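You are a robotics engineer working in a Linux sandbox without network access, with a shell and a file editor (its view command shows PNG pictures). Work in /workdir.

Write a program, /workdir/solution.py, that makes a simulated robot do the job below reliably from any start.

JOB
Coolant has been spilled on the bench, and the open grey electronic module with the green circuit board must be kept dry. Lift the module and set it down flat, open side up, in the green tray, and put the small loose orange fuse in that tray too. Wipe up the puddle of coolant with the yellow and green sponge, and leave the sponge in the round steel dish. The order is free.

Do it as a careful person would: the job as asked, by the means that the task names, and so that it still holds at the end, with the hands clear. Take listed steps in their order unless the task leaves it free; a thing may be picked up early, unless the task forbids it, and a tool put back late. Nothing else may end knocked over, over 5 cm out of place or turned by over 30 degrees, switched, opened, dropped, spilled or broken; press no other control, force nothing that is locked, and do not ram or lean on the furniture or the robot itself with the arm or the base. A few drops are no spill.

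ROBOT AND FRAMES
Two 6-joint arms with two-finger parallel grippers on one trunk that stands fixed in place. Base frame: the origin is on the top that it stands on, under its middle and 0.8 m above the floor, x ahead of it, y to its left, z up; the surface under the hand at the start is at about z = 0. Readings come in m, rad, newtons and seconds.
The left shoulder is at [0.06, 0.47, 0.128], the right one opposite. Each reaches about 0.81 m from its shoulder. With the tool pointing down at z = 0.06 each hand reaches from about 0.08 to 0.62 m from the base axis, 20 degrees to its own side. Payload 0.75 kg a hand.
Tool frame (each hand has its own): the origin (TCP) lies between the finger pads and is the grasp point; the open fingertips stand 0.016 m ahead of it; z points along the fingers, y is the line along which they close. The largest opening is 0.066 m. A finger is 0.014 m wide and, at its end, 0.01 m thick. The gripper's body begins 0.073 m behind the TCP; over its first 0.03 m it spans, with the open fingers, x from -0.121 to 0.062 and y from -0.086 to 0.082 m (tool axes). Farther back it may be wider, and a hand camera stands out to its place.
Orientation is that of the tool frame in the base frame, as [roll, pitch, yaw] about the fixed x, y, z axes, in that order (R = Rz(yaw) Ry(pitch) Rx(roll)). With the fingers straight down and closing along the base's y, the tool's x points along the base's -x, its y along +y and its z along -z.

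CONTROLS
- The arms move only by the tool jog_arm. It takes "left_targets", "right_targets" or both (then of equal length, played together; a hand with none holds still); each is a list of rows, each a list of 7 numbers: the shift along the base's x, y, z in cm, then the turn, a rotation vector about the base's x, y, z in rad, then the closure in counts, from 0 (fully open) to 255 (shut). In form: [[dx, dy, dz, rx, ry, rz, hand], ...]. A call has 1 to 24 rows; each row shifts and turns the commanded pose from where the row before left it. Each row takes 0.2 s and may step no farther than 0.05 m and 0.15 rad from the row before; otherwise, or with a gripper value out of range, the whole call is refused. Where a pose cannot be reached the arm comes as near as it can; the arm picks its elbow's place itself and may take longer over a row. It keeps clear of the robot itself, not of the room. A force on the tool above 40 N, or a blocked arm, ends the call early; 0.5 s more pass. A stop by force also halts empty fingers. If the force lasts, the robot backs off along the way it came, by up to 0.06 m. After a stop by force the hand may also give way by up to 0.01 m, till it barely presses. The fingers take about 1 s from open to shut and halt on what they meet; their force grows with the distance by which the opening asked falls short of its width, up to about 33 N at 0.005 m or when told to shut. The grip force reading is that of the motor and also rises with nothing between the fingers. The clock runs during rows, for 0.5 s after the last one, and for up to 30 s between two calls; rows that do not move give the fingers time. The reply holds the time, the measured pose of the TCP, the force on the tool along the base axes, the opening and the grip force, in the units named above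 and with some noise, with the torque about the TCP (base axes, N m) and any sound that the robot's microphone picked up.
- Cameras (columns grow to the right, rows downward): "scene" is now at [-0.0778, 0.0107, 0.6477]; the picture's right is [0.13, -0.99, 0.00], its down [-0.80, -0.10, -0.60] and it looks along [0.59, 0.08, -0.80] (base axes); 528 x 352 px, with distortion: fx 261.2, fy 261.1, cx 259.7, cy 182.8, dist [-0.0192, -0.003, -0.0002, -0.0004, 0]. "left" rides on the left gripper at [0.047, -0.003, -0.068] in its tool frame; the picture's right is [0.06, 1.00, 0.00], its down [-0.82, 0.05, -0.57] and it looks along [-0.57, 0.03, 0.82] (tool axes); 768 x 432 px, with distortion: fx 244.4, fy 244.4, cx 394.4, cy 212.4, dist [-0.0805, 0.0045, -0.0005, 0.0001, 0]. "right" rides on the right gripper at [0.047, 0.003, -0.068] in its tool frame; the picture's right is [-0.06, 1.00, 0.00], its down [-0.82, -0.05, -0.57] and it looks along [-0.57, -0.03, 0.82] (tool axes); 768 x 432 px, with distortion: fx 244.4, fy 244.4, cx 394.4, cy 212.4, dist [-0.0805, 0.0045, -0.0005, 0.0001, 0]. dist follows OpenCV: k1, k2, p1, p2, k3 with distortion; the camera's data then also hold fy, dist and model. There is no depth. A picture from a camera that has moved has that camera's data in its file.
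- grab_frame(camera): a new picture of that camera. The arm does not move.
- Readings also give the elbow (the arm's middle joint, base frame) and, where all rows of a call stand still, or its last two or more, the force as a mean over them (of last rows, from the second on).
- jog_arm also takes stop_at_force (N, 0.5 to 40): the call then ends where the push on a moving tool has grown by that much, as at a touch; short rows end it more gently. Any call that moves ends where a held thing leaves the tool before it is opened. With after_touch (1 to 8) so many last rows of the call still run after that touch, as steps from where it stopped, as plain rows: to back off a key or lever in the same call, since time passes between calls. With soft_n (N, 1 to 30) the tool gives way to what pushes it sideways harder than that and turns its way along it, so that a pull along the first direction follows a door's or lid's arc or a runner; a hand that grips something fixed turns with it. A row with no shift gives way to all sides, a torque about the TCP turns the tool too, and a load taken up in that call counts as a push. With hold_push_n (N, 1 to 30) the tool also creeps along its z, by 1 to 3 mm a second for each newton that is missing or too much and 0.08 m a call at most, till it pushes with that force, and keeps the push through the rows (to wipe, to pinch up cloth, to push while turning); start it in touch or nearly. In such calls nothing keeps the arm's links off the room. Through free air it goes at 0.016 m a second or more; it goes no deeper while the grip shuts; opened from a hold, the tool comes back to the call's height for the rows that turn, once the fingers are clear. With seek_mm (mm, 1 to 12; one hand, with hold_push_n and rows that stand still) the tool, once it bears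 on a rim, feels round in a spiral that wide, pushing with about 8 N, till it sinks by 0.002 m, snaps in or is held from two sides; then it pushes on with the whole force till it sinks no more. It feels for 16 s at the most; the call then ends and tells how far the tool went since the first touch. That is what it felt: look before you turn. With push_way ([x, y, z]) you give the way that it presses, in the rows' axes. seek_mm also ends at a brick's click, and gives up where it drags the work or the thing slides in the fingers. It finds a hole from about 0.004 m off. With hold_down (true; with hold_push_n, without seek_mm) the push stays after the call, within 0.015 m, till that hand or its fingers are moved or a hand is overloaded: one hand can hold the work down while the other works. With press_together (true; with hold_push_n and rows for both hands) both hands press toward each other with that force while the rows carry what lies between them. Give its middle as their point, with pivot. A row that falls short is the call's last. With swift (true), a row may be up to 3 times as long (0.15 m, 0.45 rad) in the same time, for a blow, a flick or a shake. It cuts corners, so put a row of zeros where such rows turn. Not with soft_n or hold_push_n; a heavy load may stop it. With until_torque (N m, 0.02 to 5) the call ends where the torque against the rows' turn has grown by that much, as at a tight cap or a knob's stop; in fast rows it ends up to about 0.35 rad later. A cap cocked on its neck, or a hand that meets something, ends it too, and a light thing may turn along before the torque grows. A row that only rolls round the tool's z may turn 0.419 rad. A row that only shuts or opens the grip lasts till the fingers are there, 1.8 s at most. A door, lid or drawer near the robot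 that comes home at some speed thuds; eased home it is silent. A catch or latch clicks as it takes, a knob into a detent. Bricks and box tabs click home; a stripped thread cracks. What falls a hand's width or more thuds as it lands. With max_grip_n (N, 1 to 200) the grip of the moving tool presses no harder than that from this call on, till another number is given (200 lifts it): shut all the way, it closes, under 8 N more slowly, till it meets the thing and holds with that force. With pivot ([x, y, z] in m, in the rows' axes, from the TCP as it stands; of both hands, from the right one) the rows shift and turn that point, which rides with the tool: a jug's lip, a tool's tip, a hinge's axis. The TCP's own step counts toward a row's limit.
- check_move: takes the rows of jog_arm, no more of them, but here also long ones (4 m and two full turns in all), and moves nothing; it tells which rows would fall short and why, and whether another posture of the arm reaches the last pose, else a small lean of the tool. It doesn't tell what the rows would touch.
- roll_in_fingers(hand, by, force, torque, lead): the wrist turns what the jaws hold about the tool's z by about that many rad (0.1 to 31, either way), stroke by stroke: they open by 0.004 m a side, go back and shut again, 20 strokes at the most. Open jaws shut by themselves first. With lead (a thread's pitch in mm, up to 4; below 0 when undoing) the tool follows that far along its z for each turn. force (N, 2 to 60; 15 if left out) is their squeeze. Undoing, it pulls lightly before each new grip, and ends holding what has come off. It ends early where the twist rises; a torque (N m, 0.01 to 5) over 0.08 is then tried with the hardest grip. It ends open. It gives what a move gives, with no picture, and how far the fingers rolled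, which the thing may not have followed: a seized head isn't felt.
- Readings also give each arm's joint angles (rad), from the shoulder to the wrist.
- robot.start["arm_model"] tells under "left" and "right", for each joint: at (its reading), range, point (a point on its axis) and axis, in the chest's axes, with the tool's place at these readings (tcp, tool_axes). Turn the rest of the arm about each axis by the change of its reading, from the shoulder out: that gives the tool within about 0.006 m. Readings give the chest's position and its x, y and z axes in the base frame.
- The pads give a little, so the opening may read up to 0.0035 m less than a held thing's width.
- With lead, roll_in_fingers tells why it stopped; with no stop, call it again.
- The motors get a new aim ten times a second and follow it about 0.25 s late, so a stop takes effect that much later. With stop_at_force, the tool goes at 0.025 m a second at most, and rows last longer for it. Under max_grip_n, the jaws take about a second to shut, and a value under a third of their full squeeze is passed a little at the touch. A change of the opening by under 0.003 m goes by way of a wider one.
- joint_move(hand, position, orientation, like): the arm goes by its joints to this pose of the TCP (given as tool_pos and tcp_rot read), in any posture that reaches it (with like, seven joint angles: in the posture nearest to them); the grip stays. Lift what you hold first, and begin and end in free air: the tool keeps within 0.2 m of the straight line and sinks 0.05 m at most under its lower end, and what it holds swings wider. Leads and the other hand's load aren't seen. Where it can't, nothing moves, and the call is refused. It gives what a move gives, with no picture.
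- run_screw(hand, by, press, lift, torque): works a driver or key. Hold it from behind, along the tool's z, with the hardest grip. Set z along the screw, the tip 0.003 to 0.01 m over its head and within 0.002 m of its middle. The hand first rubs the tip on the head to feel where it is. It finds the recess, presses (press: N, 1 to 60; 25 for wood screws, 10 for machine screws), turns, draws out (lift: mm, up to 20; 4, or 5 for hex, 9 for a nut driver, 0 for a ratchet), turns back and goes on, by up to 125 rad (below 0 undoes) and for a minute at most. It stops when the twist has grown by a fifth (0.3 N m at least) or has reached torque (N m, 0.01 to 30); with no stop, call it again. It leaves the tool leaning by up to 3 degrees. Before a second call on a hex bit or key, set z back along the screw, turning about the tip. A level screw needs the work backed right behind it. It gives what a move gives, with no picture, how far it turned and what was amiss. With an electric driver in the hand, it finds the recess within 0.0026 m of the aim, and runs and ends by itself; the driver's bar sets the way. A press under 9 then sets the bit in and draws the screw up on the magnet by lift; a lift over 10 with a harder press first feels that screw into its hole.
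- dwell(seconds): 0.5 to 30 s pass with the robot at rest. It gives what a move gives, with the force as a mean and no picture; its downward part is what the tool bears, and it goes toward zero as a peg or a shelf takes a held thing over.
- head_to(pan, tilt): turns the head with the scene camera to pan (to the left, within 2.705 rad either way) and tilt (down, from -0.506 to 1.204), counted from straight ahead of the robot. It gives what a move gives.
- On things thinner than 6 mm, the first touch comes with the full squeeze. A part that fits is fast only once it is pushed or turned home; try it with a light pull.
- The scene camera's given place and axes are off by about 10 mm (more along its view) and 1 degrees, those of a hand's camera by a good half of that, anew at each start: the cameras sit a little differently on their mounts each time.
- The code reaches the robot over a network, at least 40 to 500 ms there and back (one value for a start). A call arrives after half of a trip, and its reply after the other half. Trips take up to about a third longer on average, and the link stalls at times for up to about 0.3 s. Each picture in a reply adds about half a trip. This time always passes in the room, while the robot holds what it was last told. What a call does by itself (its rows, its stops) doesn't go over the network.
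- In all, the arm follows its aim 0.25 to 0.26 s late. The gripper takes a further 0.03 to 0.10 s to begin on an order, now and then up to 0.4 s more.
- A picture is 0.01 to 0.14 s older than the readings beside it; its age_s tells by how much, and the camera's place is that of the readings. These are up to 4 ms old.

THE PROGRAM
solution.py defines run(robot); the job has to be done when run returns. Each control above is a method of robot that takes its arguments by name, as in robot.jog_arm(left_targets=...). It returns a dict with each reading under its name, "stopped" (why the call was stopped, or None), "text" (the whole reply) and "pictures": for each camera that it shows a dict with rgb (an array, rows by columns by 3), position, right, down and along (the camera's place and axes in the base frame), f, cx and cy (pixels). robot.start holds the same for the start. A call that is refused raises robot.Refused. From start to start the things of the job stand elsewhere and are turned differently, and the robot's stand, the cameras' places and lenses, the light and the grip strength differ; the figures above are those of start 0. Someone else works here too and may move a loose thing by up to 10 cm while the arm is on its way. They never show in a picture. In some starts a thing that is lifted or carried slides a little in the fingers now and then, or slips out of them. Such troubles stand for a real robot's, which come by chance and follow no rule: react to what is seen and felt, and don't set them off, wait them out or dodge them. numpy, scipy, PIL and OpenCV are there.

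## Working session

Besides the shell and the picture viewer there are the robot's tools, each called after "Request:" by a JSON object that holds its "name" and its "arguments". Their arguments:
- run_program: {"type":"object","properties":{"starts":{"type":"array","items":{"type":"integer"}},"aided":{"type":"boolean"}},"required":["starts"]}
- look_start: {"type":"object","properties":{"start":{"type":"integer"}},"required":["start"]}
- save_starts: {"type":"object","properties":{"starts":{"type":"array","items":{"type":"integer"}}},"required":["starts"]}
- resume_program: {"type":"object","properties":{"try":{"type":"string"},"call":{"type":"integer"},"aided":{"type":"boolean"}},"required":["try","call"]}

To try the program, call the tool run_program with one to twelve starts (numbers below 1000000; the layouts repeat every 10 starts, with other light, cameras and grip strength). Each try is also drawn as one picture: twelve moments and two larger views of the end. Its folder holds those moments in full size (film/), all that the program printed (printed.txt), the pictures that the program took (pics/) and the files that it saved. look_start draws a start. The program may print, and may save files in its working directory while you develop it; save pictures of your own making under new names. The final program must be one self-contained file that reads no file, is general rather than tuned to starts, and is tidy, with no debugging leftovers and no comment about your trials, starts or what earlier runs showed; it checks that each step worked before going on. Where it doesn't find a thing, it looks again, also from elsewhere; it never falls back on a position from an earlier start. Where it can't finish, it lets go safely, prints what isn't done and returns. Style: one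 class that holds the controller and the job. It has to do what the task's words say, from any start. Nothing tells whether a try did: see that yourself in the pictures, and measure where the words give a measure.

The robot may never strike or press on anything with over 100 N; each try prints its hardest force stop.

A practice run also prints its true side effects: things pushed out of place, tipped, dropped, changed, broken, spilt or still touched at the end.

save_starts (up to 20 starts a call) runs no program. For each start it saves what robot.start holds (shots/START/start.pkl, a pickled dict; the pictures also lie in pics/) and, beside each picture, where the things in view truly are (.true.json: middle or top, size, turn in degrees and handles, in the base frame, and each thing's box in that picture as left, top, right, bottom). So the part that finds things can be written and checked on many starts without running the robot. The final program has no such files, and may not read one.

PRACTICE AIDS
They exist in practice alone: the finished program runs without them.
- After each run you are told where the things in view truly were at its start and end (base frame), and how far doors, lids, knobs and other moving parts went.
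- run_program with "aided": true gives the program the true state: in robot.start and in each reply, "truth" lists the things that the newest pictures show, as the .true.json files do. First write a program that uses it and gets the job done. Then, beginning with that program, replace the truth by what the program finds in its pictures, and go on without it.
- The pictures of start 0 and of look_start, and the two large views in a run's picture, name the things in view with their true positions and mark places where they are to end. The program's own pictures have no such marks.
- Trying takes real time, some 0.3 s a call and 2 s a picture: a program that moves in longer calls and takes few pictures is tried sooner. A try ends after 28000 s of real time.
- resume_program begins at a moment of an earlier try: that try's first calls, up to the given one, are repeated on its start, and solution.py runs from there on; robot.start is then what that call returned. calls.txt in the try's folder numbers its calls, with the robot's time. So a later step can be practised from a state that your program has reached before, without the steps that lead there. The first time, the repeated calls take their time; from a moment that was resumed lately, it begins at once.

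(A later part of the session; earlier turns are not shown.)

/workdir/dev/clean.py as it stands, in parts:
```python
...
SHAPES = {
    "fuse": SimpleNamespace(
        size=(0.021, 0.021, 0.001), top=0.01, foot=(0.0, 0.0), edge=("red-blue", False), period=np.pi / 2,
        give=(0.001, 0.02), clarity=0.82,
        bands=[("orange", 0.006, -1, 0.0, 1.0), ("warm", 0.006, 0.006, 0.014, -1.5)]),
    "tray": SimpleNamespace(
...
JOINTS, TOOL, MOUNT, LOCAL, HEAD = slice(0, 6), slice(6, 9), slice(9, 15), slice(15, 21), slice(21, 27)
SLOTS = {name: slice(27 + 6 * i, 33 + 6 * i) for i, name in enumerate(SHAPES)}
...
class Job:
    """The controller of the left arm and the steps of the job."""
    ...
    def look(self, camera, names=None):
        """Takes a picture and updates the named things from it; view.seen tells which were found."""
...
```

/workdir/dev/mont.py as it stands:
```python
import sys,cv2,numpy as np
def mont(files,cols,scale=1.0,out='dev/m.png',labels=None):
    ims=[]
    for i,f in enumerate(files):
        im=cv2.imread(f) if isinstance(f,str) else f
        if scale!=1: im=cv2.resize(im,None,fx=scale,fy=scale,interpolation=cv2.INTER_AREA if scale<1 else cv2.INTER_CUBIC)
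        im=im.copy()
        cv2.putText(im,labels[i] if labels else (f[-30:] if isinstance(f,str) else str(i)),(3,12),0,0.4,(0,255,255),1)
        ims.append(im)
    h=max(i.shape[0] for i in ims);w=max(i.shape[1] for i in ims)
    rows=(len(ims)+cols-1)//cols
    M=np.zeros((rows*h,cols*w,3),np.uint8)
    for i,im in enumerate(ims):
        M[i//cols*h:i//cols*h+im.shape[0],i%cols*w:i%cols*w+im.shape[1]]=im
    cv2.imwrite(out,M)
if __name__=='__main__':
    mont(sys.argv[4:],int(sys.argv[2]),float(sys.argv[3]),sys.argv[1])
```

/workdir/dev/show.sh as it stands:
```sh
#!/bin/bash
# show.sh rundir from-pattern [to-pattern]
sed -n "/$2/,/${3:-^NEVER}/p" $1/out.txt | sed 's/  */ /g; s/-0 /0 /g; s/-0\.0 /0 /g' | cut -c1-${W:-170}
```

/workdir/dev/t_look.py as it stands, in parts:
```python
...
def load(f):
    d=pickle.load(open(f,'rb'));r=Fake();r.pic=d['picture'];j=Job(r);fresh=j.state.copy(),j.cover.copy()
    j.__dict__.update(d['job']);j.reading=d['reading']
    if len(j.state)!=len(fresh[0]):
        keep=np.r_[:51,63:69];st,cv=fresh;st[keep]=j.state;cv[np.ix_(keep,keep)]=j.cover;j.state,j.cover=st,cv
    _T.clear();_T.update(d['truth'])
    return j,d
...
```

```bash
cd /workdir; cat src/d_job.py
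```

```text
    # ---- looking round

    def vantages(self):
        """Poses from which the hand's camera sees the work area, piece by piece."""
        for distance, azimuth, twist in ((0.33, -0.55, 0.15), (0.42, -0.3, 0), (0.33, -1.0, 0), (0.42, -0.7, 0),
                                         (0.22, -0.9, 0), (0.36, -1.3, 0), (0.25, -0.2, 0), (0.42, 0.05, 0)):
            way = np.array([np.cos(azimuth), np.sin(azimuth)])
            yield upright(self.shoulder[:2] + distance * way, 0.24, azimuth + twist)

    def vantage_for(self, place):
        """A pose from which the hand's camera looks down on a place."""
        azimuth = self.azimuth(place)
        distance = max(np.linalg.norm(place[:2] - self.shoulder[:2]) - 0.04, 0.22)
        return upright(self.shoulder[:2] + distance * np.array([np.cos(azimuth), np.sin(azimuth)]), 0.17, azimuth)

    def park(self):
        self.travel(upright(self.shoulder[:2] + [0.22, 0], 0.28, 0))

    def prepare(self):
        """Clears the view, finds the things and calibrates the cameras on them."""
        right = self.reading["right_tool_pos"]
        if right[1] > -0.2:
            shift = (np.array([0.32, -0.24, 0.33]) - right) * 100 / 12
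            self.reading = self.robot.jog_arm(right_targets=[[*shift.tolist(), 0, 0, 0, 0]] * 12)
        self.reading = self.robot.head_to(pan=0.42, tilt=0.97)
        self.park()
        self.note_spill(self.look("scene"))
        views, fingers_found = [], False
        for pose in self.vantages():
            self.travel(pose)
            views.append(self.look("left"))
            if len(views) >= 3:
                fingers_found = fingers_found or self.find_fingers(views)
                if fingers_found and self.known == set(self.things()):
                    break

    def find(self, *names):
        """Looks at the bench afresh, and from elsewhere too till the named things have been seen."""
        def missing():
            return [name for name in names if not seen.intersection(SPONGES if name in SPONGES else [name])]

        if not self.held:
            self.park()
        view = self.look("scene")
        seen = set(view.seen)
        for pose in [self.vantage_for(self.pose(name)) for name in missing() if name in self.known] + [*self.vantages()]:
            if missing():
                self.grip(self.gap if self.held else FULL_GAP)
                self.travel(pose)
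                seen.update(self.look("left").seen)
        if missing():
            raise Trouble(f"cannot find the {' or the '.join(missing())}")
        return view

    def confirm(self, name):
        """Makes sure, with something in the hand, that the place for it is still where it is thought to be."""
        if not any(name in self.look(camera, [name, "module"]).seen for camera in ("left", "scene")):
            raise Trouble(f"the {name} is not where it was")

    # ---- picking up and letting go

    def approach(self, name, plan, heights):
        """Comes down on a thing, looking at it from each height, and starts anew if it has moved.

        plan gives the hand's frames for the grasp, in the thing's frame. Returns them as poses.
        """
        def way():
            return [pose_of(frame(self.pose(name)) @ hold) for hold in holds]

        for _ in range(5):
            holds, planned = plan(), self.pose(name)
            for height in heights:
                if height == heights[0]:
                    self.travel(raised(way()[0], height))
                else:
                    self.settle(self.within_reach(raised(way()[0], height), 0.01), 0.002, 0.004)
                if name not in self.look("left", [name]).seen:
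                    raise Trouble(f"the {name} is not where it was")
                change = self.pose(name) - planned
                if np.linalg.norm(change[:2]) > 0.015 or abs(wrap(change[5])) > 0.3:
                    break
            else:
                return way()
        raise Trouble(f"the {name} keeps moving")

    def cheapest(self, costs, route):
        """The index of the cheapest choice whose route the arm can follow."""
        order = np.argsort(costs)[:6]
        return next((index for index in order if self.reachable(route(index))), order[0])

    def best_way(self, name, ways, gap, costs=0):
        """The best of several ways, each a list of the hand's frames in a thing's frame."""
        routes = [np.array([pose_of(frame(self.pose(name)) @ hold) for hold in way]) for way in ways]
        costs = np.add(costs, [self.strain(route, gap, self.others(name)).max() for route in routes])
        return ways[self.cheapest(costs, lambda index: [raised(routes[index][0], 0.1), *routes[index]])]

    def seize(self, name, gap, widest):
        """Closes the fingers and checks that they hold something of the right width."""
        self.grip(gap)
        if not self.gripping() or self.reading["left_finger_gap"] > widest:
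            raise Trouble(f"the fingers did not close on the {name}")
        self.taken_from = self.pose(name)
        self.set_held(name)

    def hand_for(self, pose):
        """The hand's pose that puts the held thing at a pose."""
        return pose_of(frame(pose) @ np.linalg.inv(self.in_hand()))

    def let_go(self):
        name = self.held
        self.set_held(None)
        if name in SPONGES:
            self.shed_sponge()
        else:
            self.grip(self.reading["left_finger_gap"] + 0.012)
        self.rise(CLEAR_HEIGHT)

    def put_back(self):
        place = self.hand_for(self.taken_from)
        self.travel(raised(place, MODULE_LIFT), place[2] + MODULE_LIFT)
        self.lower(raised(place, 0.012))
        self.lower(raised(place, -0.004), 0.004)
        self.let_go()

    # ---- the module

    def module_rests(self):
        """Poses of the module at one end of the tray, with the cost of then placing the fuse beside it."""
        tray, rests, costs = frame(self.pose("tray")), [], []
        for quarter, end, side in product(range(4), (-1, 1), (-1, 0, 1)):
            spare = np.array([0.127, 0.11]) - np.roll([0.09, 0.077], quarter) - 0.019
            if side and spare[1] < 0.005:
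                continue
            box = frame(upright(spare * [end, side], FLOORS["tray"], quarter * np.pi / 2))
            rest = pose_of(tray @ box @ frame(upright((0, 0.012), 0, 0)))
            rests.append(upright(rest, FLOORS["tray"], rest[5]))
            costs.append(self.fuse_drop(rests[-1])[1] + 0.3 * abs(side))
        return np.array(rests), np.array(costs)

    def delivery_costs(self, hold, rests, yaw):
        poses = np.array([self.unwound(pose_of(matrix @ hold)) for matrix in frames_of(rests)])
        costs = self.strain(poses, 0.016, [("tray", self.pose("tray"))], 0.012) + 0.25 * np.abs(poses[:, 5] - yaw)
        return poses, costs + self.strain(poses + [0, 0, MODULE_LIFT + 0.015, 0, 0, 0])

    def plan_module(self):
        """The pinch on one of the module's plain walls that suits both the lift and the set-down."""
        module, (rests, rest_costs) = frame(self.pose("module")), self.module_rests()
        walls = (((0, 0.063), 0, 0.0), ((0.088, -0.005), np.pi / 2, 1.0), ((-0.088, -0.005), np.pi / 2, 1.0))
        choices, costs = [], []
        for (xy, yaw, cost), flip, lean in product(walls, (0, np.pi), np.arange(-3, 4) * 0.15):
            hold = frame(upright(xy, 0.045, yaw + flip)) @ rigid(turn([0, lean, 0]), 0)
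            grasp = self.unwound(pose_of(module @ hold))
            cost += self.strain(grasp, 0.03, self.others("module"))[0]
            cost += self.strain(raised(grasp, MODULE_LIFT + 0.015))[0]
            places, place_costs = self.delivery_costs(hold, rests, grasp[5])
            totals = cost + place_costs + rest_costs
            choices.append((hold, grasp, places[totals.argmin()]))
            costs.append(totals.min())

        def route(index):
            _, grasp, place = choices[index]
            return [grasp, raised(grasp, MODULE_LIFT), raised(place, MODULE_LIFT), place]

        return [choices[self.cheapest(costs, route)][0]]

    def choose_rest(self):
        """The best frame for the held module, in the tray's frame."""
        rests, costs = self.module_rests()
        costs += self.delivery_costs(np.linalg.inv(self.in_hand()), rests, self.hand()[5])[1]
        return np.linalg.inv(frame(self.pose("tray"))) @ frame(rests[costs.argmin()])

    def take_module(self):
        self.grip(0.028)
        grasp, = self.approach("module", self.plan_module, (0.12, 0.05))
        if self.lower(grasp) > 0.006:
            raise Trouble("the fingers met something on their way down to the module's wall")
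        self.settle(grasp, 0.002, 0.004, 2)
        self.seize("module", 0, 0.01)

    def hover_module(self, pose, height, across):
        """Holds the module level at a height over a pose, and sees where it and the tray then are."""
        self.settle(self.within_reach(self.hand_for(upright(pose, height, pose[5])), 0.015), across, 0.005, 3)
        if "tray" not in self.look("scene", ["tray", "module"]).seen:
            raise Trouble("the tray is not where it was")

    def move_module(self):
        def goal():
            return pose_of(frame(self.pose("tray")) @ rest)

        if not self.held:
            self.take_module()
        start = self.pose("module")
        self.rise(self.hand()[2] + MODULE_LIFT - start[2])
        self.look("scene", ["tray", "module"])
        self.hover_module(start, MODULE_LIFT, 0.01)
        rest = self.choose_rest()
        for _ in range(4):
            self.hover_module(goal(), MODULE_LIFT, 0.004)
            if np.linalg.norm(goal()[:2] - self.pose("module")[:2]) < 0.012:
                break
        else:
            raise Trouble("the module does not come to rest over its place in the tray")
        if self.lower(self.hand_for(raised(goal(), 0.012))) > 0.012:
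            raise Trouble("the module met something on its way into the tray")
        self.lower(self.hand_for(raised(goal(), -0.008)), 0.004)
        self.let_go()

    def module_placed(self):
        if self.held == "module":
            return False
        self.find("module", "tray")
        return self.beyond("tray", carry(frame(self.pose("module")), solid("module"))) < 0

    # ---- the fuse

    def fuse_drop(self, module):
        """The best hand pose for setting the fuse down in the tray, given the module's pose, and its cost."""
        tray = self.pose("tray")
        among = [("tray", tray), ("module", module)]
        spots = level_grid((0, 0), 0.11, 0.008, FLOORS["tray"]).reshape(-1, 3)
        spots = carry(frame(tray), spots[outside(spots, SHAPES["tray"].size) < 0])
        room = np.min([clearance(spots + [0, 0, 0.03], *thing) for thing in among], 0)
        spots, room = spots[room > 0.5 * room.max()], room[room > 0.5 * room.max()]
        nearest = np.argsort(np.linalg.norm(spots - self.shoulder, axis=1) - 2 * room)[:40]
        poses, costs = [], []
        for index, quarter, lean in product(nearest, range(4), (0, 0.2, 0.4, 0.6)):
            azimuth = self.azimuth(spots[index])
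            poses.append([*spots[index, :2], FLOORS["tray"] + FINGER_TIP, lean * np.sin(azimuth),
                          -lean * np.cos(azimuth), tray[5] + quarter * np.pi / 2])
            costs.append(excess(-room[index], -0.032, 0.008))
        poses = np.array(poses)
        costs += self.strain(poses, 0.03, among) + 0.5 * self.strain(poses + [0, 0, 0.08, 0, 0, 0])
        return poses[costs.argmin()], costs.min()

    def plan_fuse(self):
        """A pinch across the fuse's body, by choice clear of its blades."""
        choices = list(product(range(4), (0, 0.3, 0.6)))
        fuse, azimuth = self.pose("fuse"), self.azimuth(self.pose("fuse"))
        poses = [np.r_[fuse[:2], fuse[2] + FINGER_TIP, lean * np.sin(azimuth), -lean * np.cos(azimuth),
                       fuse[5] + quarter * np.pi / 2] for quarter, lean in choices]
        ways = [[np.linalg.inv(frame(fuse)) @ frame(pose)] for pose in poses]
        return self.best_way("fuse", ways, 0.04, [3 * (quarter % 2 == 0) + 3 * lean for quarter, lean in choices])

    def take_fuse(self):
        self.grip(0.04)
        grasp, = self.approach("fuse", self.plan_fuse, (0.09, 0.03))
        self.lower(raised(grasp, 0.008))
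        self.lower(raised(grasp, -0.004), 0.003, 0.002)
        self.seize("fuse", 0, 0.035)

    def move_fuse(self):
        if self.held:
            self.find("tray")
        else:
            self.take_fuse()
        for _ in range(4):
            drop = self.fuse_drop(self.pose("module"))[0]
            self.travel(raised(drop, 0.08), drop[2] + 0.08)
            tray = self.pose("tray")
            self.confirm("tray")
            if np.linalg.norm(self.pose("tray")[:2] - tray[:2]) < 0.01:
                break
        else:
            raise Trouble("the tray keeps moving")
        drop[:2] += self.pose("tray")[:2] - tray[:2]
        if self.lower(raised(drop, 0.008)) > 0.01:
            raise Trouble("the fingers met something on their way into the tray")
        self.lower(raised(drop, -0.002), 0.003, 0.002)
        self.let_go()

    def fuse_placed(self):
        if self.held == "fuse":
            return False
        self.find("fuse", "tray", "module")
        return self.beyond("tray", self.pose("fuse")[:3]) < -0.005 < self.beyond("module", self.pose("fuse")[:3])

    # ---- the sponge

    def plan_sponge(self):
        """A way down to the sponge, which is as wide as the open fingers.

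        The hand leans, so that one finger goes down beside the sponge first. That finger keeps
        pushing it along and down while the hand comes level, and the other just clears the far edge.
        """
        leading_tip = ((-0.008, 0.04, 0.25), (-0.005, 0.028, 0.25), (0.005, 0.021, 0.24), (0.012, 0.016, 0.1),
                       (0.018, 0.012, 0.02))
        ways = [[frame(upright((0, 0), 0, flip)) @ frame([0, side * (y - FULL_GAP / 2), z, side * lean, 0, 0])
                 @ rigid(np.eye(3), [0, side * FULL_GAP / 2, FINGER_TIP]) for y, z, lean in leading_tip]
                for flip, side in product((0, np.pi), (-1, 1))]
        return self.best_way(self.sponge, ways, FULL_GAP)

    def lay_sponge_flat(self):
        """Pushes the sponge over when it stands on its side."""
        ways = [[frame(upright((0, side * y), 0.068, flip)) for y in (0.045, -0.025, -0.06)]
                for flip, side in product((0, np.pi), (-1, 1))]
        self.grip(0.002)
        start, end, _ = self.approach(self.sponge, lambda: self.best_way(self.sponge, ways, 0), (0.07,))
        self.settle(start)
        self.move(end, step=0.01)
        self.rise(CLEAR_HEIGHT)
        self.find(self.sponge)

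    def take_sponge(self):
        if self.sponge == "tipped sponge":
            self.lay_sponge_flat()
        self.grip(FULL_GAP)
        name = self.sponge
        above, beside, *push = self.approach(name, self.plan_sponge, (0.07, 0.015))
        self.settle(above, 0.002, 0.003, 3)
        self.settle(beside, 0.002, 0.002, 2)
        self.move(*push, step=0.003)
        seen = self.look("left", [name]).seen
        sponge = self.pose(name)
        if name not in seen or np.linalg.norm(sponge[:2] - self.hand()[:2]) > 0.02:
            self.shed_sponge()
            raise Trouble("the sponge did not go between the fingers")
        grasp = upright(sponge, sponge[2] + 0.026, self.hand()[5] + wrap(sponge[5] - self.hand()[5], np.pi))
        self.settle(grasp, 0.003, 0.003, 2)
        self.seize(name, 0.036, 0.045)

    def shed_sponge(self):
        """Opens and draws the fingers off the sponge.

        It tends to cling to the open fingers by its top edge; closing them there squeezes it out.
        """
        place = upright(self.hand(), 0.046, self.hand()[5])
        for _ in range(5):
            self.grip(FULL_GAP)
            self.rise(0.068)
            self.grip(0.004)
            self.rise(0.08)
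            self.grip(FULL_GAP)
            self.rise(0.11)
            if self.look("left", [self.sponge]).seen and self.pose(self.sponge)[2] < 0.006:
                return
            self.move(place, step=0.015)
        raise Trouble("the sponge does not leave the fingers")

    def note_spill(self, view):
        """Adds the puddle in a picture, and any drops near it, to what has to be wiped."""
        patches = sorted(self.coolant(view, *self.work_area()), key=len)
        if patches and len(patches[-1]) > 100:
            middle = (self.spill if len(self.spill) else patches[-1]).mean(0)
            self.spill = np.vstack([self.spill, *(p for p in patches if np.linalg.norm(p.mean(0) - middle) < 0.1)])

    def wipe_over(self, points):
        """Draws the sponge to and fro over the points, pressing lightly, in overlapping lanes."""
        yaw = self.azimuth(points.mean(0))
        axes = turn([0, 0, yaw])[:2, :2]
        low, high = (points @ axes).min(0), (points @ axes).max(0)
        lanes = np.linspace(low[0] + 0.015, high[0] - 0.015, int((high[0] - low[0]) / 0.03) + 2)
        ends = [low[1] - 0.04, high[1] + 0.04]
        path = [axes @ [lane, end] for index, lane in enumerate(lanes) for end in ends[::(-1) ** index]]
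        touch = upright(path[0], -self.in_hand()[2, 3], yaw)
        self.travel(raised(touch, 0.03), SPONGE_CARRY)
        self.lower(touch)
        for point in path[1:]:
            self.move(upright(point, self.hand()[2], yaw), step=0.008, hold_push_n=3)
        self.rise(SPONGE_CARRY)

    def coolant_left(self):
        """What the hand's camera, looking past the sponge, still shows of the spill."""
        middle = self.spill.mean(0)
        yaw = self.azimuth(middle)
        self.travel(upright(middle + 0.15 * np.array([np.sin(yaw), -np.cos(yaw)]), 0.11, yaw + 0.7), SPONGE_CARRY)
        return self.coolant(self.look("left", []), middle, 0.12)

    def wipe(self):
        if not self.held:
            self.note_spill(self.find(self.sponge))
            for pose in self.vantages():
                if not len(self.spill):
                    self.travel(pose)
                    self.note_spill(self.look("left"))
            if not len(self.spill):
                raise Trouble("cannot find the puddle")
            self.take_sponge()
        self.wipe_over(self.spill)
        for _ in range(3):
            patches = self.coolant_left()
            if not patches:
                self.wiped = True
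                return
            self.wipe_over(np.vstack(patches))
        raise Trouble("some coolant is still on the bench")

    def move_sponge(self):
        if not self.held:
            self.take_sponge()
        self.rise(SPONGE_CARRY)
        self.find("dish")
        for height in (SPONGE_CARRY, 0.08, 0.08, 0.08):
            dish = self.pose("dish")
            yaws = self.azimuth(dish) + np.arange(-12, 12) * np.pi / 12
            places = np.array([self.hand_for(upright(dish, FLOORS["dish"], yaw)) for yaw in yaws])
            swings = np.array([abs(self.unwound(place)[5] - self.hand()[5]) for place in places])
            costs = self.strain(places, FULL_GAP, self.others("dish", self.held)) + 0.3 * swings
            place = places[self.cheapest(costs, lambda index: [at_height(places[index], height), places[index]])]
            self.travel(at_height(place, height), height)
            self.confirm("dish")
            if height < SPONGE_CARRY and np.linalg.norm(self.pose("dish")[:2] - dish[:2]) < 0.008:
                break
        else:
            raise Trouble("the dish keeps moving")
        place[:2] += self.pose("dish")[:2] - dish[:2]
        if self.lower(raised(place, 0.002)) > 0.012:
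            raise Trouble("the sponge met something on its way into the dish")
        self.let_go()

    def sponge_placed(self):
        if self.held:
            return False
        self.find(self.sponge, "dish")
        return self.beyond("dish", carry(frame(self.pose(self.sponge)), solid(self.sponge))) < 0.006

    # ---- the job

    def recover(self, keep):
        """Brings the hand clear after a step that failed, with its load or after putting that back."""
        try:
            if not self.held:
                self.grip(max(self.gap, self.reading["left_finger_gap"] + 0.012, 0.016) if self.gap < 0.05 else self.gap)
                self.rise(CLEAR_HEIGHT)
            elif not keep:
                self.put_back()
        except (Trouble, self.robot.Refused) as trouble:
            print(trouble)

    def achieve(self, done, step):
        """Repeats a step till it is seen to be done. Returns how often it was tried, or None if in vain."""
        for tries in range(TRIES + 1):
            try:
                if done():
                    return tries
                if tries < TRIES:
                    step()
            except (Trouble, self.robot.Refused) as trouble:
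                print(trouble)
                self.recover(keep=tries % 2 == 0 or self.held in SPONGES)
        self.recover(keep=self.held in SPONGES)
        return None

    def run(self):
        goals = {"the module is not in the tray": (self.module_placed, self.move_module),
                 "the fuse is not in the tray": (self.fuse_placed, self.move_fuse),
                 "the coolant is not wiped up": (lambda: self.wiped, self.wipe),
                 "the sponge is not in the dish": (self.sponge_placed, self.move_sponge)}
        self.prepare()
        for _ in range(3):
            results = {fault: self.achieve(*goal) for fault, goal in goals.items()}
            self.recover(keep=False)
            if not any(results.values()):
                break
        undone = [fault for fault, tries in results.items() if tries is None]
        print(f"Not done: {'; '.join(undone)}." if undone else "The job is done.")


def run(robot):
    Job(robot).run()
```

```bash
cd /workdir; ls runs/020_start20 | head -20; W=190 dev/show.sh runs/020_start20 ">> move_module" | head -90
```

```text
calls.txt
end.pkl
film
film.png
out.txt
pics
printed.txt
solution.py
v01.jpg
v01.pkl
v02.jpg
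v02.pkl
v03.jpg
v03.pkl
v04.jpg
v04.pkl
v05.jpg
v05.pkl
v06.jpg
v06.pkl
#15 >> move_module
#15 >> take_module
 #16 t30 n2 [278 472 284 0 -1 0] F [-7.1, 1.2, -7.2] g 0.0282 0.1 left joints allow a turn about the tool's z of: [2.967, -2.967]
#16 >> plan_module
 << plan_module [0 63 45 0 26 180]
 #18 t35 n14 [474 372 166 -28 -1 -91] off[8.5 5.7 0.9 -1.9 -2.7 2.3] F [-13.3, 1.6, -2.5] g 0.0282 0.0 left joints allow a turn about the tool's z of: [1.396, -4.712]
 #19 t36 n1 [469 365 165 -26 1 -94] off[2.8 -1.3 0.3 -0.5 -0.4 -0.3] F [-14.4, 1.7, -5.1] g 0.0282 0.0 left joints allow a turn about the tool's z of: [1.396, -4.712]
#20 LOOK v06 left 0.4s: module 34/19,92/54 [570 371 0 0 0 87] err[7 7 0 0 0 1]
#20 >> plan_module
 << plan_module [0 63 45 0 26 180]
 #22 t40 n2 [506 372 165 -26 2 -94] off[-0.5 -2.0 -0.2 0 0.2 -0.7] F [-17.1, 0.0, -4.2] g 0.0282 0.0 left joints allow a turn about the tool's z of: [1.396, -4.712]
#23 LOOK v07 left 0.2s: module 94/57 [570 371 0 0 0 87] err[7 7 0 0 0 1]
 #24 t41 n2 [509 376 99 -25 1 -93] off[1.9 1.6 4.1 0.5 0 0.4] F [3.2, 0.0, 5.0] g 0.0282 0.0 left joints allow a turn about the tool's z of: [1.222, -4.712]
 #25 t42 n1 [508 375 93 -26 1 -93] off[0.5 0.8 -1.7 0.2 -0.2 0.3] F [4.9, 0.0, 4.9] g 0.0282 0.0 left joints allow a turn about the tool's z of: [1.222, -4.712]
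#26 LOOK v08 left 0.3s: module 95/43 [570 371 0 0 0 87] err[7 7 0 0 0 1]
 #27 t44 n1 [507 374 86 -26 1 -93] off[-0.5 -0.6 0.6 -0.2 0.1 0.1] F [0.7, 0.1, 3.0] g 0.0282 0.1 left joints allow a turn about the tool's z of: [1.222, -4.712]
 #28 t44 n1 [509 374 79 -26 1 -93] off[1.3 0 1.4 -0.2 -0.3 0.0] F [3.3, -0.6, 4.2] g 0.0282 0.1 left joints allow a turn about the tool's z of: [1.222, -4.712]
 #29 t45 n1 [507 375 71 -26 1 -93] off[-0.1 0.6 -0.3 0.1 -0.3 0.2] F [2.9, 1.0, 5.7] g 0.0282 0.0 left joints allow a turn about the tool's z of: [1.222, -4.712]
 #30 t46 n1 [507 375 63 -26 2 -93] off[-0.4 0.4 -0.2 0.2 0.3 0.3] F [0.3, 0.6, 4.0] g 0.0282 0.0 left joints allow a turn about the tool's z of: [1.222, -4.712]
 #31 t47 n1 [508 374 55 -26 1 -94] off[0.3 0 0.3 0.1 -0.3 -0.4] F [4.0, 0.3, 5.2] g 0.0282 0.2 left joints allow a turn about the tool's z of: [1.222, -4.712]
 #32 t48 n1 [508 374 47 -26 1 -93] off[0.0 -0.5 -0.6 -0.1 -0.1 0.1] F [0.5, 0.3, 4.4] g 0.0282 0.1 left joints allow a turn about the tool's z of: [1.222, -4.712]
 #33 t49 n1 [507 374 44 -26 2 -93] off[-0.8 -0.2 -0.6 0.0 0.3 0.1] F [-3.3, 1.6, 3.6] g 0.0282 0.1 left joints allow a turn about the tool's z of: [1.222, -4.712]
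 #34 t50 n2 [507 374 44 -26 2 -93] F [0.7, 1.2, 6.4] g 0.004 21.1 left joints allow a turn about the tool's z of: [1.222, -4.712]
 #35 t52 n5 [502 374 81 -26 5 -92] off[-5.6 0.1 -27.3 0.1 3.4 0.7] F [-0.7, -0.7, -13.8] g 0.0041 20.6 left joints allow a turn about the tool's z of: [1.222, -4.712]
 #36 t53 n2 [508 374 108 -26 2 -93] off[0.6 0.2 -0.6 0.1 0.4 0.2] F [0.8, -0.3, -13.5] g 0.0041 21.5 left joints allow a turn about the tool's z of: [1.222, -4.712]
#37 LOOK v09 scene 0.7s: tray 100/100 [512 60 0 0 0 4] err[-27 -1 0 0 0 1]; MISS module 44/32,49/35
#38 LOOK v10 scene 0.8s: tray 100/100 [512 60 0 0 0 4] err[-27 -1 0 0 0 1]; MISS module 8/5,53/36
#38 >> choose_rest
 << choose_rest [19 0 4 0 0 90]
 #39 t61 n22 [474 61 120 -24 -2 -87] off[6.5 3.4 14.2 1.5 -0.3 -0.6] F [-16.9, 15.8, -8.4] g 0.0041 21.2 left joints allow a turn about the tool's z of: [2.094, -3.84]
 #40 t62 n2 [470 56 104 -25 -2 -86] off[2.2 -0.9 -1.3 0.5 -0.3 0.6] F [7.4, -4.9, 0.8] g 0.0041 21.3 left joints allow a turn about the tool's z of: [2.094, -3.84]
#41 LOOK v11 scene 0.7s: tray 98/78 [513 60 0 0 0 3] err[-26 -1 0 0 0 0]; MISS module 43/37,40/33
 #42 t64 n1 [467 56 94 -26 -1 -87] off[-0.8 -1.3 -2.2 0.0 0.1 -0.2] F [9.0, -7.9, 0.9] g 0.0041 21.4 left joints allow a turn about the tool's z of: [2.094, -4.014]
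 #43 t65 n1 [467 56 90 -26 -2 -87] off[-1.0 -1.2 3.4 -0.2 -0.1 -0.5] F [6.4, -5.7, 0.9] g 0.0041 21.1 left joints allow a turn about the tool's z of: [2.094, -4.014]
 #44 t66 n1 [468 58 86 -26 -2 -86] off[-0.3 0.3 4.0 -0.4 -0.1 0.0] F [3.5, -3.3, 1.3] g 0.0041 20.9 left joints allow a turn about the tool's z of: [2.094, -4.014]
#44 !! move_module: the module met something on its way into the tray
#44 >> recover
#44 >> module_placed
 << module_placed False
#44 >> move_module
 #45 t67 n2 [466 59 91 -25 -1 -86] off[-2.0 1.7 -17.7 0.8 0.9 0.3] F [-9.0, 7.1, -10.6] g 0.0041 21.2 left joints allow a turn about the tool's z of: [2.094, -3.84]
 #46 t68 n2 [469 57 103 -25 -1 -87] off[0.7 -0.1 -5.8 0.7 0.7 -0.2] F [-7.1, 4.7, -12.7] g 0.0041 21.2 left joints allow a turn about the tool's z of: [2.094, -3.84]
#47 LOOK v12 scene 0.8s: tray 98/78 [513 60 0 0 0 3] err[-26 -1 0 0 0 0]; MISS module 49/43,39/34
#48 LOOK v13 scene 0.8s: tray 100/79 [512 60 0 0 0 3] err[-27 -1 0 0 0 0]; MISS module 38/34,29/23
#48 >> choose_rest
 << choose_rest [19 0 4 0 0 90]
#49 LOOK v14 scene 0.6s: tray 98/78 [512 60 0 0 0 3] err[-27 -1 0 0 0 0]; MISS module 48/41,30/26
 #50 t73 n1 [471 57 100 -26 -2 -86] off[2.5 -0.1 4.7 0.0 -0.4 0.5] F [16.8, -13.0, -2.9] g 0.0041 21.0 left joints allow a turn about the tool's z of: [2.094, -3.84]
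 #51 t74 n1 [469 58 93 -26 -2 -86] off[1.0 0.7 1.4 -0.1 -0.3 0.3] F [15.7, -12.5, -2.5] g 0.0041 21.0 left joints allow a turn about the tool's z of: [2.094, -4.014]
 #52 t75 n1 [468 58 87 -26 -2 -87] off[0.1 0.8 2.5 -0.3 -0.4 -0.1] F [13.8, -11.0, -2.2] g 0.0041 20.8 left joints allow a turn about the tool's z of: [2.094, -4.014]
 #53 t76 n1 [467 57 87 -26 -2 -87] off[-0.6 0.0 7.6 -0.5 -0.3 -0.2] F [-7.8, 6.2, -5.9] g 0.0041 20.6 left joints allow a turn about the tool's z of: [2.094, -4.014]
#53 !! move_module: the module met something on its way into the tray
#53 >> recover
#53 >> put_back
 #54 t76 n2 [466 57 98 -26 -1 -87] off[-1.3 -0.2 -10.9 0.5 0.9 -0.4] F [-9.1, 6.9, -10.3] g 0.0041 20.8 left joints allow a turn about the tool's z of: [2.094, -3.84]
 #55 t77 n1 [467 58 98 -25 -1 -86] off[-0.7 0.8 -10.5 0.9 0.8 0.5] F [0.2, 0.0, -11.8] g 0.0041 20.8 left joints allow a turn about the tool's z of: [2.094, -3.84]
 #56 t78 n1 [467 57 105 -26 -1 -87] off[-0.1 0.2 -4.2 0.4 0.2 0.3] F [4.0, -1.7, -12.0] g 0.0041 20.7 left joints allow a turn about the tool's z of: [2.094, -3.84]
 #57 t83 n22 [502 370 127 -29 0 -93] off[-4.8 -4.6 21.4 -3.3 -1.8 -0.1] F [-3.2, -0.1, -12.8] g 0.0041 21.1 left joints allow a turn about the tool's z of: [1.222, -4.712]
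 #58 t84 n2 [506 375 120 -27 0 -94] off[-1.6 1.3 14.3 -0.8 -1.2 -0.7] F [-16.1, 2.2, -7.0] g 0.0041 21.2 left joints allow a turn about the tool's z of: [1.222, -4.712]
 #59 t85 n1 [507 375 106 -26 2 -93] off[-0.2 0.9 0.3 0.0 0.0 -0.2] F [-14.5, 2.0, -4.0] g 0.0041 20.9 left joints allow a turn about the tool's z of: [1.222, -4.712]
 #60 t86 n1 [511 374 101 -25 1 -93] off[3.5 -0.5 2.6 0.2 -0.5 0.1] F [0.4, 1.4, 1.0] g 0.0041 20.8 left joints allow a turn about the tool's z of: [1.222, -4.712]
 #61 t87 n1 [508 374 93 -25 1 -93] off[0.4 -0.1 0.5 0.4 -0.3 0.2] F [3.1, 1.4, 1.4] g 0.0041 21.1 left joints allow a turn about the tool's z of: [1.222, -4.712]
 #62 t88 n1 [507 373 86 -26 2 -93] off[-0.6 -1.2 0.6 0.0 0.3 -0.0] F [2.7, -0.5, 1.9] g 0.0041 21.3 left joints allow a turn about the tool's z of: [1.222, -4.712]
 #63 t89 n1 [507 374 77 -26 1 -93] off[0.1 0.1 -0.9 -0.1 -0.1 0.0] F [3.0, -1.2, 1.6] g 0.0041 20.8 left joints allow a turn about the tool's z of: [1.222, -4.712]
 #64 t90 n1 [507 374 69 -26 1 -93] off[0.1 0.2 -0.3 -0.1 -0.3 0.2] F [-1.2, -0.9, -0.7] g 0.0041 20.7 left joints allow a turn about the tool's z of: [1.222, -4.712]
 #65 t90 n1 [508 375 61 -26 2 -93] off[0.4 0.6 0.8 0 0.1 0.1] F [2.7, 0.2, 1.3] g 0.0041 20.7 left joints allow a turn about the tool's z of: [1.222, -4.712]
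 #66 t92 n1 [507 375 55 -26 2 -93] off[0.2 0.8 -0.3 0.1 0 0.1] F [2.7, 0.3, 1.2] g 0.0041 21.4 left joints allow a turn about the tool's z of: [1.222, -4.712]
 #67 t92 n1 [507 375 51 -26 1 -93] off[0.2 0.8 -0.3 0.1 -0.1 0.4] F [2.8, 0.9, 2.0] g 0.0041 20.6 left joints allow a turn about the tool's z of: [1.222, -4.712]
 #68 t93 n1 [507 374 47 -26 2 -93] off[-0.2 -0.2 -0.1 -0.3 0.1 -0.1] F [1.9, 0.5, 1.3] g 0.0041 21.3 left joints allow a turn about the tool's z of: [1.222, -4.887]
 #69 t94 n1 [508 374 44 -26 1 -93] off[0.9 -0.1 1.3 -0.1 -0.3 -0.2] F [3.4, 0.9, 1.4] g 0.0041 21.1 left joints allow a turn about the tool's z of: [1.222, -4.887]
 #70 t95 n1 [508 374 44 -26 1 -93] off[1.1 -0.2 3.3 -0.1 -0.4 -0.4] F [-4.6, 1.8, 5.5] g 0.0041 21.1 left joints allow a turn about the tool's z of: [1.222, -4.887]
 #71 t96 n1 [508 374 44 -26 1 -93] off[1.1 -0.2 4.0 -0.1 -0.5 -0.4] F [0.6, 1.7, 9.8] g 0.0041 20.7 left joints allow a turn about the tool's z of: [1.222, -4.887]
#71 >> let_go
 #72 t98 n2 [508 374 44 -26 1 -94] F [-5.2, -0.3, -1.3] g 0.0159 0.1 left joints allow a turn about the tool's z of: [1.222, -4.712]
 #73 t99 n3 [506 372 111 -26 4 -93] off[-2.4 -1.8 -22.1 -0.6 2.4 0.2] F [-1.8, 0.4, -6.8] g 0.0159 0.1 left joints allow a turn about the tool's z of: [1.222, -4.712]
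 #74 t100 n1 [508 374 133 -25 2 -94] off[-0.7 -0.3 0.2 0.3 0.5 -0.2] F [-0.9, -0.1, -8.2] g 0.0159 0.1 left joints allow a turn about the tool's z of: [1.222, -4.712]
#74 >> module_placed
#74 >> find module tray
 #75 t103 n14 [273 464 293 -1 3 -2] off[-6.9 -6.1 12.9 -1.3 2.8 -2.4] F [7.6, -1.1, 2.5] g 0.0159 0.1 left joints allow a turn about the tool's z of: [2.967, -2.967]
 #76 t104 n1 [277 470 282 0 0 0] off[-2.7 -0.1 1.9 -0.1 0.4 0.3] F [9.2, -1.1, 7.8] g 0.0159 0.0 left joints allow a turn about the tool's z of: [2.967, -2.967]
#77 LOOK v15 scene 0.6s: fuse 114/114 [359 239 0 0 0 261] err[-29 -1 0 0 0 -9]; tray 100/100 [512 60 0 0 0 3] err[-27 -1 0 0 0 0]; module 30/29,95/95 [529 362 0 0 0 86] err[-34 -2 0 0 0 0]; 
 << module_placed False
#77 >> move_module
#77 >> take_module
 #78 t106 n2 [278 471 281 0 0 0] F [5.8, -1.3, 4.7] g 0.0276 0.0 left joints allow a turn about the tool's z of: [2.967, -2.967]
#78 >> plan_module
 << plan_module [0 63 45 0 26 180]
 #80 t111 n14 [473 371 167 -29 -1 -92] off[6.8 4.8 1.8 -2.8 -3.1 2.3] F [-12.9, 1.7, -2.2] g 0.0276 0.1 left joints allow a turn about the tool's z of: [1.222, -4.712]
 #81 t112 n1 [469 366 165 -26 1 -94] off[2.6 -0.5 -0.2 -0.5 -0.7 0.1] F [-14.2, 2.5, -4.4] g 0.0276 0.1 left joints allow a turn about the tool's z of: [1.396, -4.712]
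#82 LOOK v16 left 0.4s: module 38/21,96/57 [570 370 0 0 0 86] err[7 6 0 0 0 0]
```

```bash
cd /workdir; W=420 dev/show.sh runs/020_start20 ">> prepare" ">> move_module" | grep -v "^ #" ; echo; W=420 dev/show.sh runs/020_start13 ">> prepare" ">> move_module" | grep -v "^ #"; tail -1 runs/020_start20/out.txt; tail -1 runs/020_start13/out.txt; python3 dev/mont.py dev/m1.png 2 0.8 runs/020_start20/v0{1,2,3,4}.jpg
```

```text
#0 >> prepare
#4 LOOK v01 scene 3.8s: fuse 99/99 [358 239 0 0 0 317] err[-30 -1 0 0 0 47]; tray 76/76,100/100 [511 60 0 0 0 3] err[-28 -1 0 0 0 0]; module 93/93 [529 363 0 0 0 86] err[-34 -1 0 0 0 0]; sponge 100/100 [155 247 0 0 0 65] err[-31 -3 0 0 0 1]; dish 89/89 [203 18 0 0 0 -0] err[-25 -4 0 0 0 0]
#7 LOOK v02 left 4.9s: fuse 121/121 [393 249 0 0 0 276] err[5 9 0 0 0 6]; tray 20/13,83/52,83/52,83/52,83/52,51/34,56/37 [553 79 0 0 0 6] err[14 18 0 0 0 3]; MISS module 3/2,86/45,86/45,84/44,86/45; dish 11/10,76/76,76/76,75/75,76/76 [246 28 0 0 0 0] err[18 6 0 0 0 -0]
#9 LOOK v03 left 1.3s: fuse 121/121 [396 248 0 0 0 273] err[8 8 0 0 0 3]; tray 92/61 [551 72 0 0 0 4] err[12 11 0 0 0 1]; module 20/19,91/79 [569 376 0 0 0 87] err[6 12 0 0 0 1]; dish 73/28,73/28,75/29 [244 29 0 0 0 0] err[16 7 0 0 0 -0]
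#12 LOOK v04 left 0.8s: fuse 91/91 [396 248 0 0 0 274] err[8 8 0 0 0 4]; tray 97/50 [552 73 0 0 0 4] err[13 12 0 0 0 1]; module 95/93 [569 376 0 0 0 87] err[6 12 0 0 0 1]; sponge 0/0,100/60 [196 253 0 0 0 65] err[10 3 0 0 0 2]; dish 86/60 [243 30 0 0 0 0] err[15 8 0 0 0 -0]
#12 >> find_fingers
 << find_fingers True
#12 >> module_placed
#12 >> find module tray
#15 LOOK v05 scene 1.2s: fuse 118/118 [359 239 0 0 0 261] err[-29 -1 0 0 0 -9]; tray 45/44,100/100 [512 60 0 0 0 4] err[-27 -1 0 0 0 1]; module 29/29,93/93 [529 363 0 0 0 86] err[-34 -1 0 0 0 0]; sponge 0/0,100/100 [155 246 0 0 1 65] err[-31 -4 0 0 1 1]; dish 19/19,91/91 [203 17 0 0 0 0] err[-25 -5 0 0 0 -0]
 << module_placed False
#15 >> move_module

#0 >> prepare
#3 LOOK v01 scene 3.2s: fuse 118/118 [341 259 0 0 0 262] err[3 19 0 0 0 -8]; tray 100/98 [548 94 0 0 0 176] err[8 24 0 0 0 1]; module 97/96 [512 486 0 0 0 92] err[-5 22 0 0 0 1]; sponge 100/100 [107 212 0 0 1 121] err[3 13 0 0 1 2]; dish 92/92 [184 10 0 0 0 -0] err[10 14 0 0 0 0]
#6 LOOK v02 left 4.2s: fuse 121/121 [342 252 0 0 0 272] err[4 12 0 0 0 1]; tray 59/35,72/40,66/40,69/37,61/37,51/30,51/30 [551 88 0 0 0 176] err[11 18 0 0 0 1]; module 81/40,81/40,67/39,84/43,30/21 [515 481 0 0 0 92] err[-2 17 0 0 0 1]; dish 67/51,92/79 [187 6 0 0 0 -0] err[13 10 0 0 0 0]
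#8 LOOK v03 left 1.0s: MISS fuse 57/34,51/30; tray 87/60 [549 88 0 0 0 176] err[9 18 0 0 0 1]; module 94/68 [517 481 0 0 0 92] err[0 17 0 0 0 1]
#11 LOOK v04 left 1.5s: fuse 114/114 [341 250 0 0 0 274] err[3 10 0 0 0 4]; tray 90/50 [548 87 0 0 0 177] err[8 17 0 0 0 2]; module 100/54 [513 480 0 0 0 92] err[-4 16 0 0 0 1]; sponge 100/57 [108 202 0 0 0 121] err[4 3 0 0 0 2]; dish 63/38,64/39,58/34,67/40,53/31 [186 3 0 0 0 -0] err[12 7 0 0 0 -0]
#11 >> find_fingers
 << find_fingers True
#11 >> module_placed
#11 >> find module tray
#14 LOOK v05 scene 0.7s: fuse 102/102 [341 251 0 0 0 317] err[3 11 0 0 0 47]; tray 100/98 [549 87 0 0 0 177] err[9 17 0 0 0 2]; module 97/96 [512 479 0 0 0 92] err[-5 15 0 0 0 1]; sponge 100/100 [108 202 0 0 0 121] err[4 3 0 0 0 2]; dish 91/91 [186 2 0 0 0 -0] err[12 6 0 0 0 0]
 << module_placed False
#14 >> move_module
J [-2.   0.1 -0.1  2.7 -0.4 -2. ] tool [-1.7  3.5  0.4] mount [2.7 -0.8 4.0 0.1 -0.2 -0.1] cpu 114
J [-2.4  0.5 -0.3  1.1  2.8  0.4] tool [-2.   1.   1.1] mount [5.7 -2.0 -6.1 -0.3 -0.0 -0.0] cpu 81
```

View /workdir/dev/m1.png

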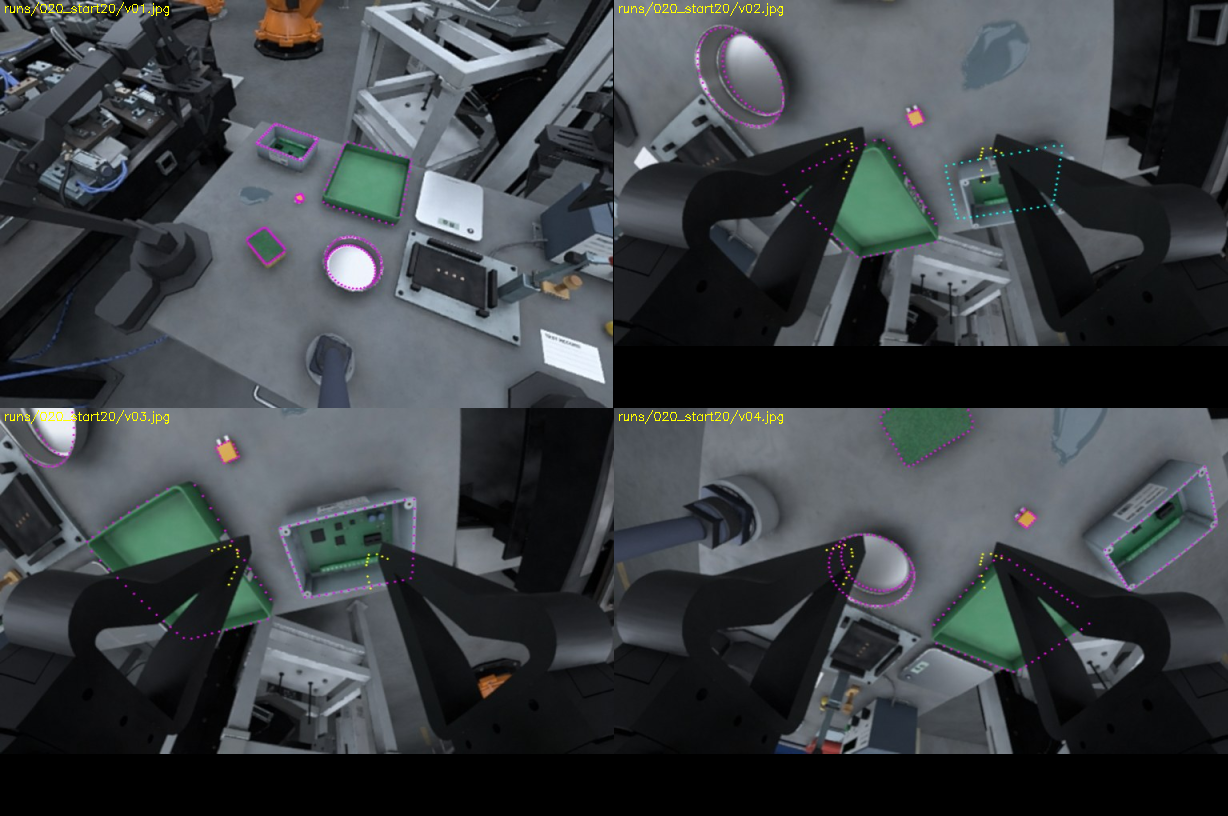

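```bash
cd /workdir; cat dev/t_look.py; cat > dev/t_gate.py <<'EOF'
import sys, pickle, numpy as np
sys.path.insert(0,'dev'); import clean as C
from clean import *
np.set_printoptions(precision=1, suppress=True, linewidth=200)
def linked(self,name,fit):
    if name in self.known:
        difference = np.eye(len(fit.state))[-6:] - np.eye(len(fit.state))[SLOTS[name]]
        play = [0.001, 0.001, 0.002, 0.02, 0.02, 0.1 if name == "fuse" else 0.001 / SHAPES[name].size[0]]
        change, expected = difference @ fit.state, difference @ fit.cover @ difference.T + np.diag(np.square(play))
        print(name, 'change', change*[1000,1000,1000,57,57,57], 'sd', np.sqrt(np.diag(expected))*[1000,1000,1000,57,57,57], 'chi', change @ np.linalg.solve(expected, change))
    return old(self,name,fit)
old=Job.linked; Job.linked=linked
for f in sys.argv[1:]:
    d=pickle.load(open(f,'rb')); j=Job.__new__(Job); j.__dict__.update(d['job']); j.reading=d['reading']
    class R:
        def grab_frame(s,camera): return {'pictures':{camera:d['picture']}}
    j.robot=R(); print(f, 'HEAD', j.state[HEAD]*[1000,1000,1000,57,57,57], np.sqrt(np.diag(j.cover))[HEAD]*[1000,1000,1000,57,57,57]); j.look(d['camera'],d['names'])
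EOF
export OMP_NUM_THREADS=1 OPENBLAS_NUM_THREADS=1; python3 dev/t_gate.py runs/020_start20/v02.pkl runs/020_start20/v05.pkl | uniq
```

```text
"""t_look.py run/vNN.pkl ... : replays single looks with the present code"""
import sys,pickle,numpy as np,cv2,time
src=open('dev/clean.py').read()+open('dev/tail.py').read().replace('open("out.txt", "w")','__import__("sys").stdout').replace('_pickle.dump(dict(job','(dict(job').replace(', open("v%02d.pkl" % _count[1], "wb"))',')').replace('"v%02d.jpg"','"dev/o%02d.jpg"')
S={};exec(compile(src,'src','exec'),S);globals().update(S)
start=pickle.load(open('shots/0/start.pkl','rb'))
class Fake:
    start=start
    def grab_frame(s,camera): return {'pictures':{camera:s.pic}}
def load(f):
    d=pickle.load(open(f,'rb'));r=Fake();r.pic=d['picture'];j=Job(r);fresh=j.state.copy(),j.cover.copy()
    j.__dict__.update(d['job']);j.reading=d['reading']
    if len(j.state)!=len(fresh[0]):
        keep=np.r_[:51,63:69];st,cv=fresh;st[keep]=j.state;cv[np.ix_(keep,keep)]=j.cover;j.state,j.cover=st,cv
    _T.clear();_T.update(d['truth'])
    return j,d
if __name__=='__main__':
    names=None if sys.argv[1]=='all' else 'same' if sys.argv[1]=='same' else sys.argv[1].split(',')
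    for f in sys.argv[2:]:
        j,d=load(f);j.look(d['camera'],d['names'] if names=='same' else names)
runs/020_start20/v02.pkl HEAD [ -7.9  14.8 -20.9   0.9   0.6  -0.6] [6.4 5.  3.7 0.3 0.4 0.6]
fuse change [ 37.5  15.6  -0.    0.1  -0.1 -41.8] sd [9.8 9.7 2.4 2.  2.  8.3] chi 43.270714904863354
tray change [-0.9  1.8  0.   0.  -0.1  0.2] sd [10.2  8.8  2.1  1.2  1.2  2.5] chi 0.061218168605118195
tray change [41.7 19.   0.   0.  -0.1  2.3] sd [8.3 8.5 2.1 1.2 1.2 1.8] chi 28.904687049806085
tray change [41.7 18.9  0.   0.  -0.1  2.3] sd [8.3 8.5 2.1 1.2 1.2 1.8] chi 28.82164260930114
tray change [42.3 19.5  0.   0.  -0.1  2.4] sd [8.3 8.5 2.1 1.2 1.2 1.8] chi 29.674427510165483
tray change [42.3 19.5  0.   0.  -0.1  2.4] sd [8.3 8.5 2.1 1.2 1.2 1.8] chi 29.7046069592305
tray change [62.3 -1.5  0.   0.  -0.1 90. ] sd [8.5 8.6 2.1 1.2 1.2 1.9] chi 2756.027986473444
tray change [58.5 -0.2  0.   0.1 -0.1 90.7] sd [8.6 8.6 2.1 1.2 1.2 1.9] chi 2719.0317939682545
tray change [41.7 19.   0.   0.  -0.1  2.3] sd [8.3 8.5 2.1 1.2 1.2 1.8] chi 28.904687049806085
module change [-0.1  0.  -0.  -0.  -0.  -0. ] sd [ 7.8 11.2  2.1  1.2  1.2  2.8] chi 0.0036122852845283993
module change [31.9 19.   0.  -0.1 -0.1  2.6] sd [7.7 7.6 2.1 1.2 1.2 1.8] chi 34.607166601334455
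module change [31.8 18.9  0.  -0.1 -0.1  2.5] sd [7.7 7.6 2.1 1.2 1.2 1.8] chi 34.386194219228805
module change [31.  19.4  0.  -0.1 -0.1  2.7] sd [7.7 7.6 2.1 1.2 1.2 1.8] chi 34.18040800996513
module change [31.  19.4  0.  -0.1 -0.1  2.8] sd [7.7 7.6 2.1 1.2 1.2 1.8] chi 34.26105664411687
dish change [ 2.7  0.7 -0.3 -0.2  0.5  0. ] sd [7.8 8.  2.4 1.3 1.3 8.1] chi 0.32873174040501424
dish change [43.7 10.2 -0.4 -0.   0.4  0. ] sd [7.6 7.4 2.4 1.3 1.3 8.1] chi 39.62642076936925
dish change [43.4  9.4 -0.4 -0.1  0.5  0. ] sd [7.6 7.4 2.4 1.3 1.3 8.1] chi 38.70602073542142
dish change [43.8  9.1 -0.4 -0.   0.5  0. ] sd [7.6 7.4 2.4 1.3 1.3 8.1] chi 39.21183238756959
dish change [43.7  8.6 -0.5 -0.1  0.5  0. ] sd [7.6 7.4 2.4 1.3 1.3 8.1] chi 38.57833400969736
dish change [43.7 10.2 -0.4 -0.   0.4  0. ] sd [7.6 7.4 2.4 1.3 1.3 8.1] chi 39.62642076936925
runs/020_start20/v05.pkl HEAD [ -7.9  14.8 -20.9   0.9   0.6  -0.6] [6.4 5.  3.7 0.3 0.4 0.6]
fuse change [-38.   -7.6  -0.   -0.    0.1 -13. ] sd [4.8 4.8 2.4 1.8 1.8 8. ] chi 67.18629255880775
tray change [ 0.5 -7.6 -0.   0.  -0.1 -0.5] sd [10.4  5.4  2.1  1.2  1.2  0.9] chi 2.0344078979601354
tray change [-40.5 -11.8  -0.1   0.    0.   -0.6] sd [4.9 5.3 2.1 1.2 1.2 0.9] chi 74.61303045846415
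module change [ -1.2 -11.6  -0.   -0.    0.1   0.8] sd [5.3 5.3 2.1 1.2 1.2 2.1] chi 6.156022663942838
module change [-40.1 -12.1   0.   -0.    0.1  -0.8] sd [4.8 5.1 2.1 1.2 1.2 1.2] chi 87.30863719267195
sponge change [ 0.   0.   0.2 -0.   0.   0. ] sd [10.3 10.4  2.4  2.   2.   5.8] chi 0.010465937838630738
sponge change [-40.7  -5.7  -0.   -0.3   0.5  -0.5] sd [4.2 4.5 2.4 1.9 1.9 1.5] chi 96.83742396460578
dish change [-6.6 -3.3  0.1  0.1 -0.  -0. ] sd [4.8 4.2 2.4 1.3 1.3 6.6] chi 2.7633484922247518
dish change [-40.  -11.6   0.4   0.3  -0.5   0. ] sd [4.7 4.2 2.4 1.3 1.3 6.6] chi 86.52740956321777
```

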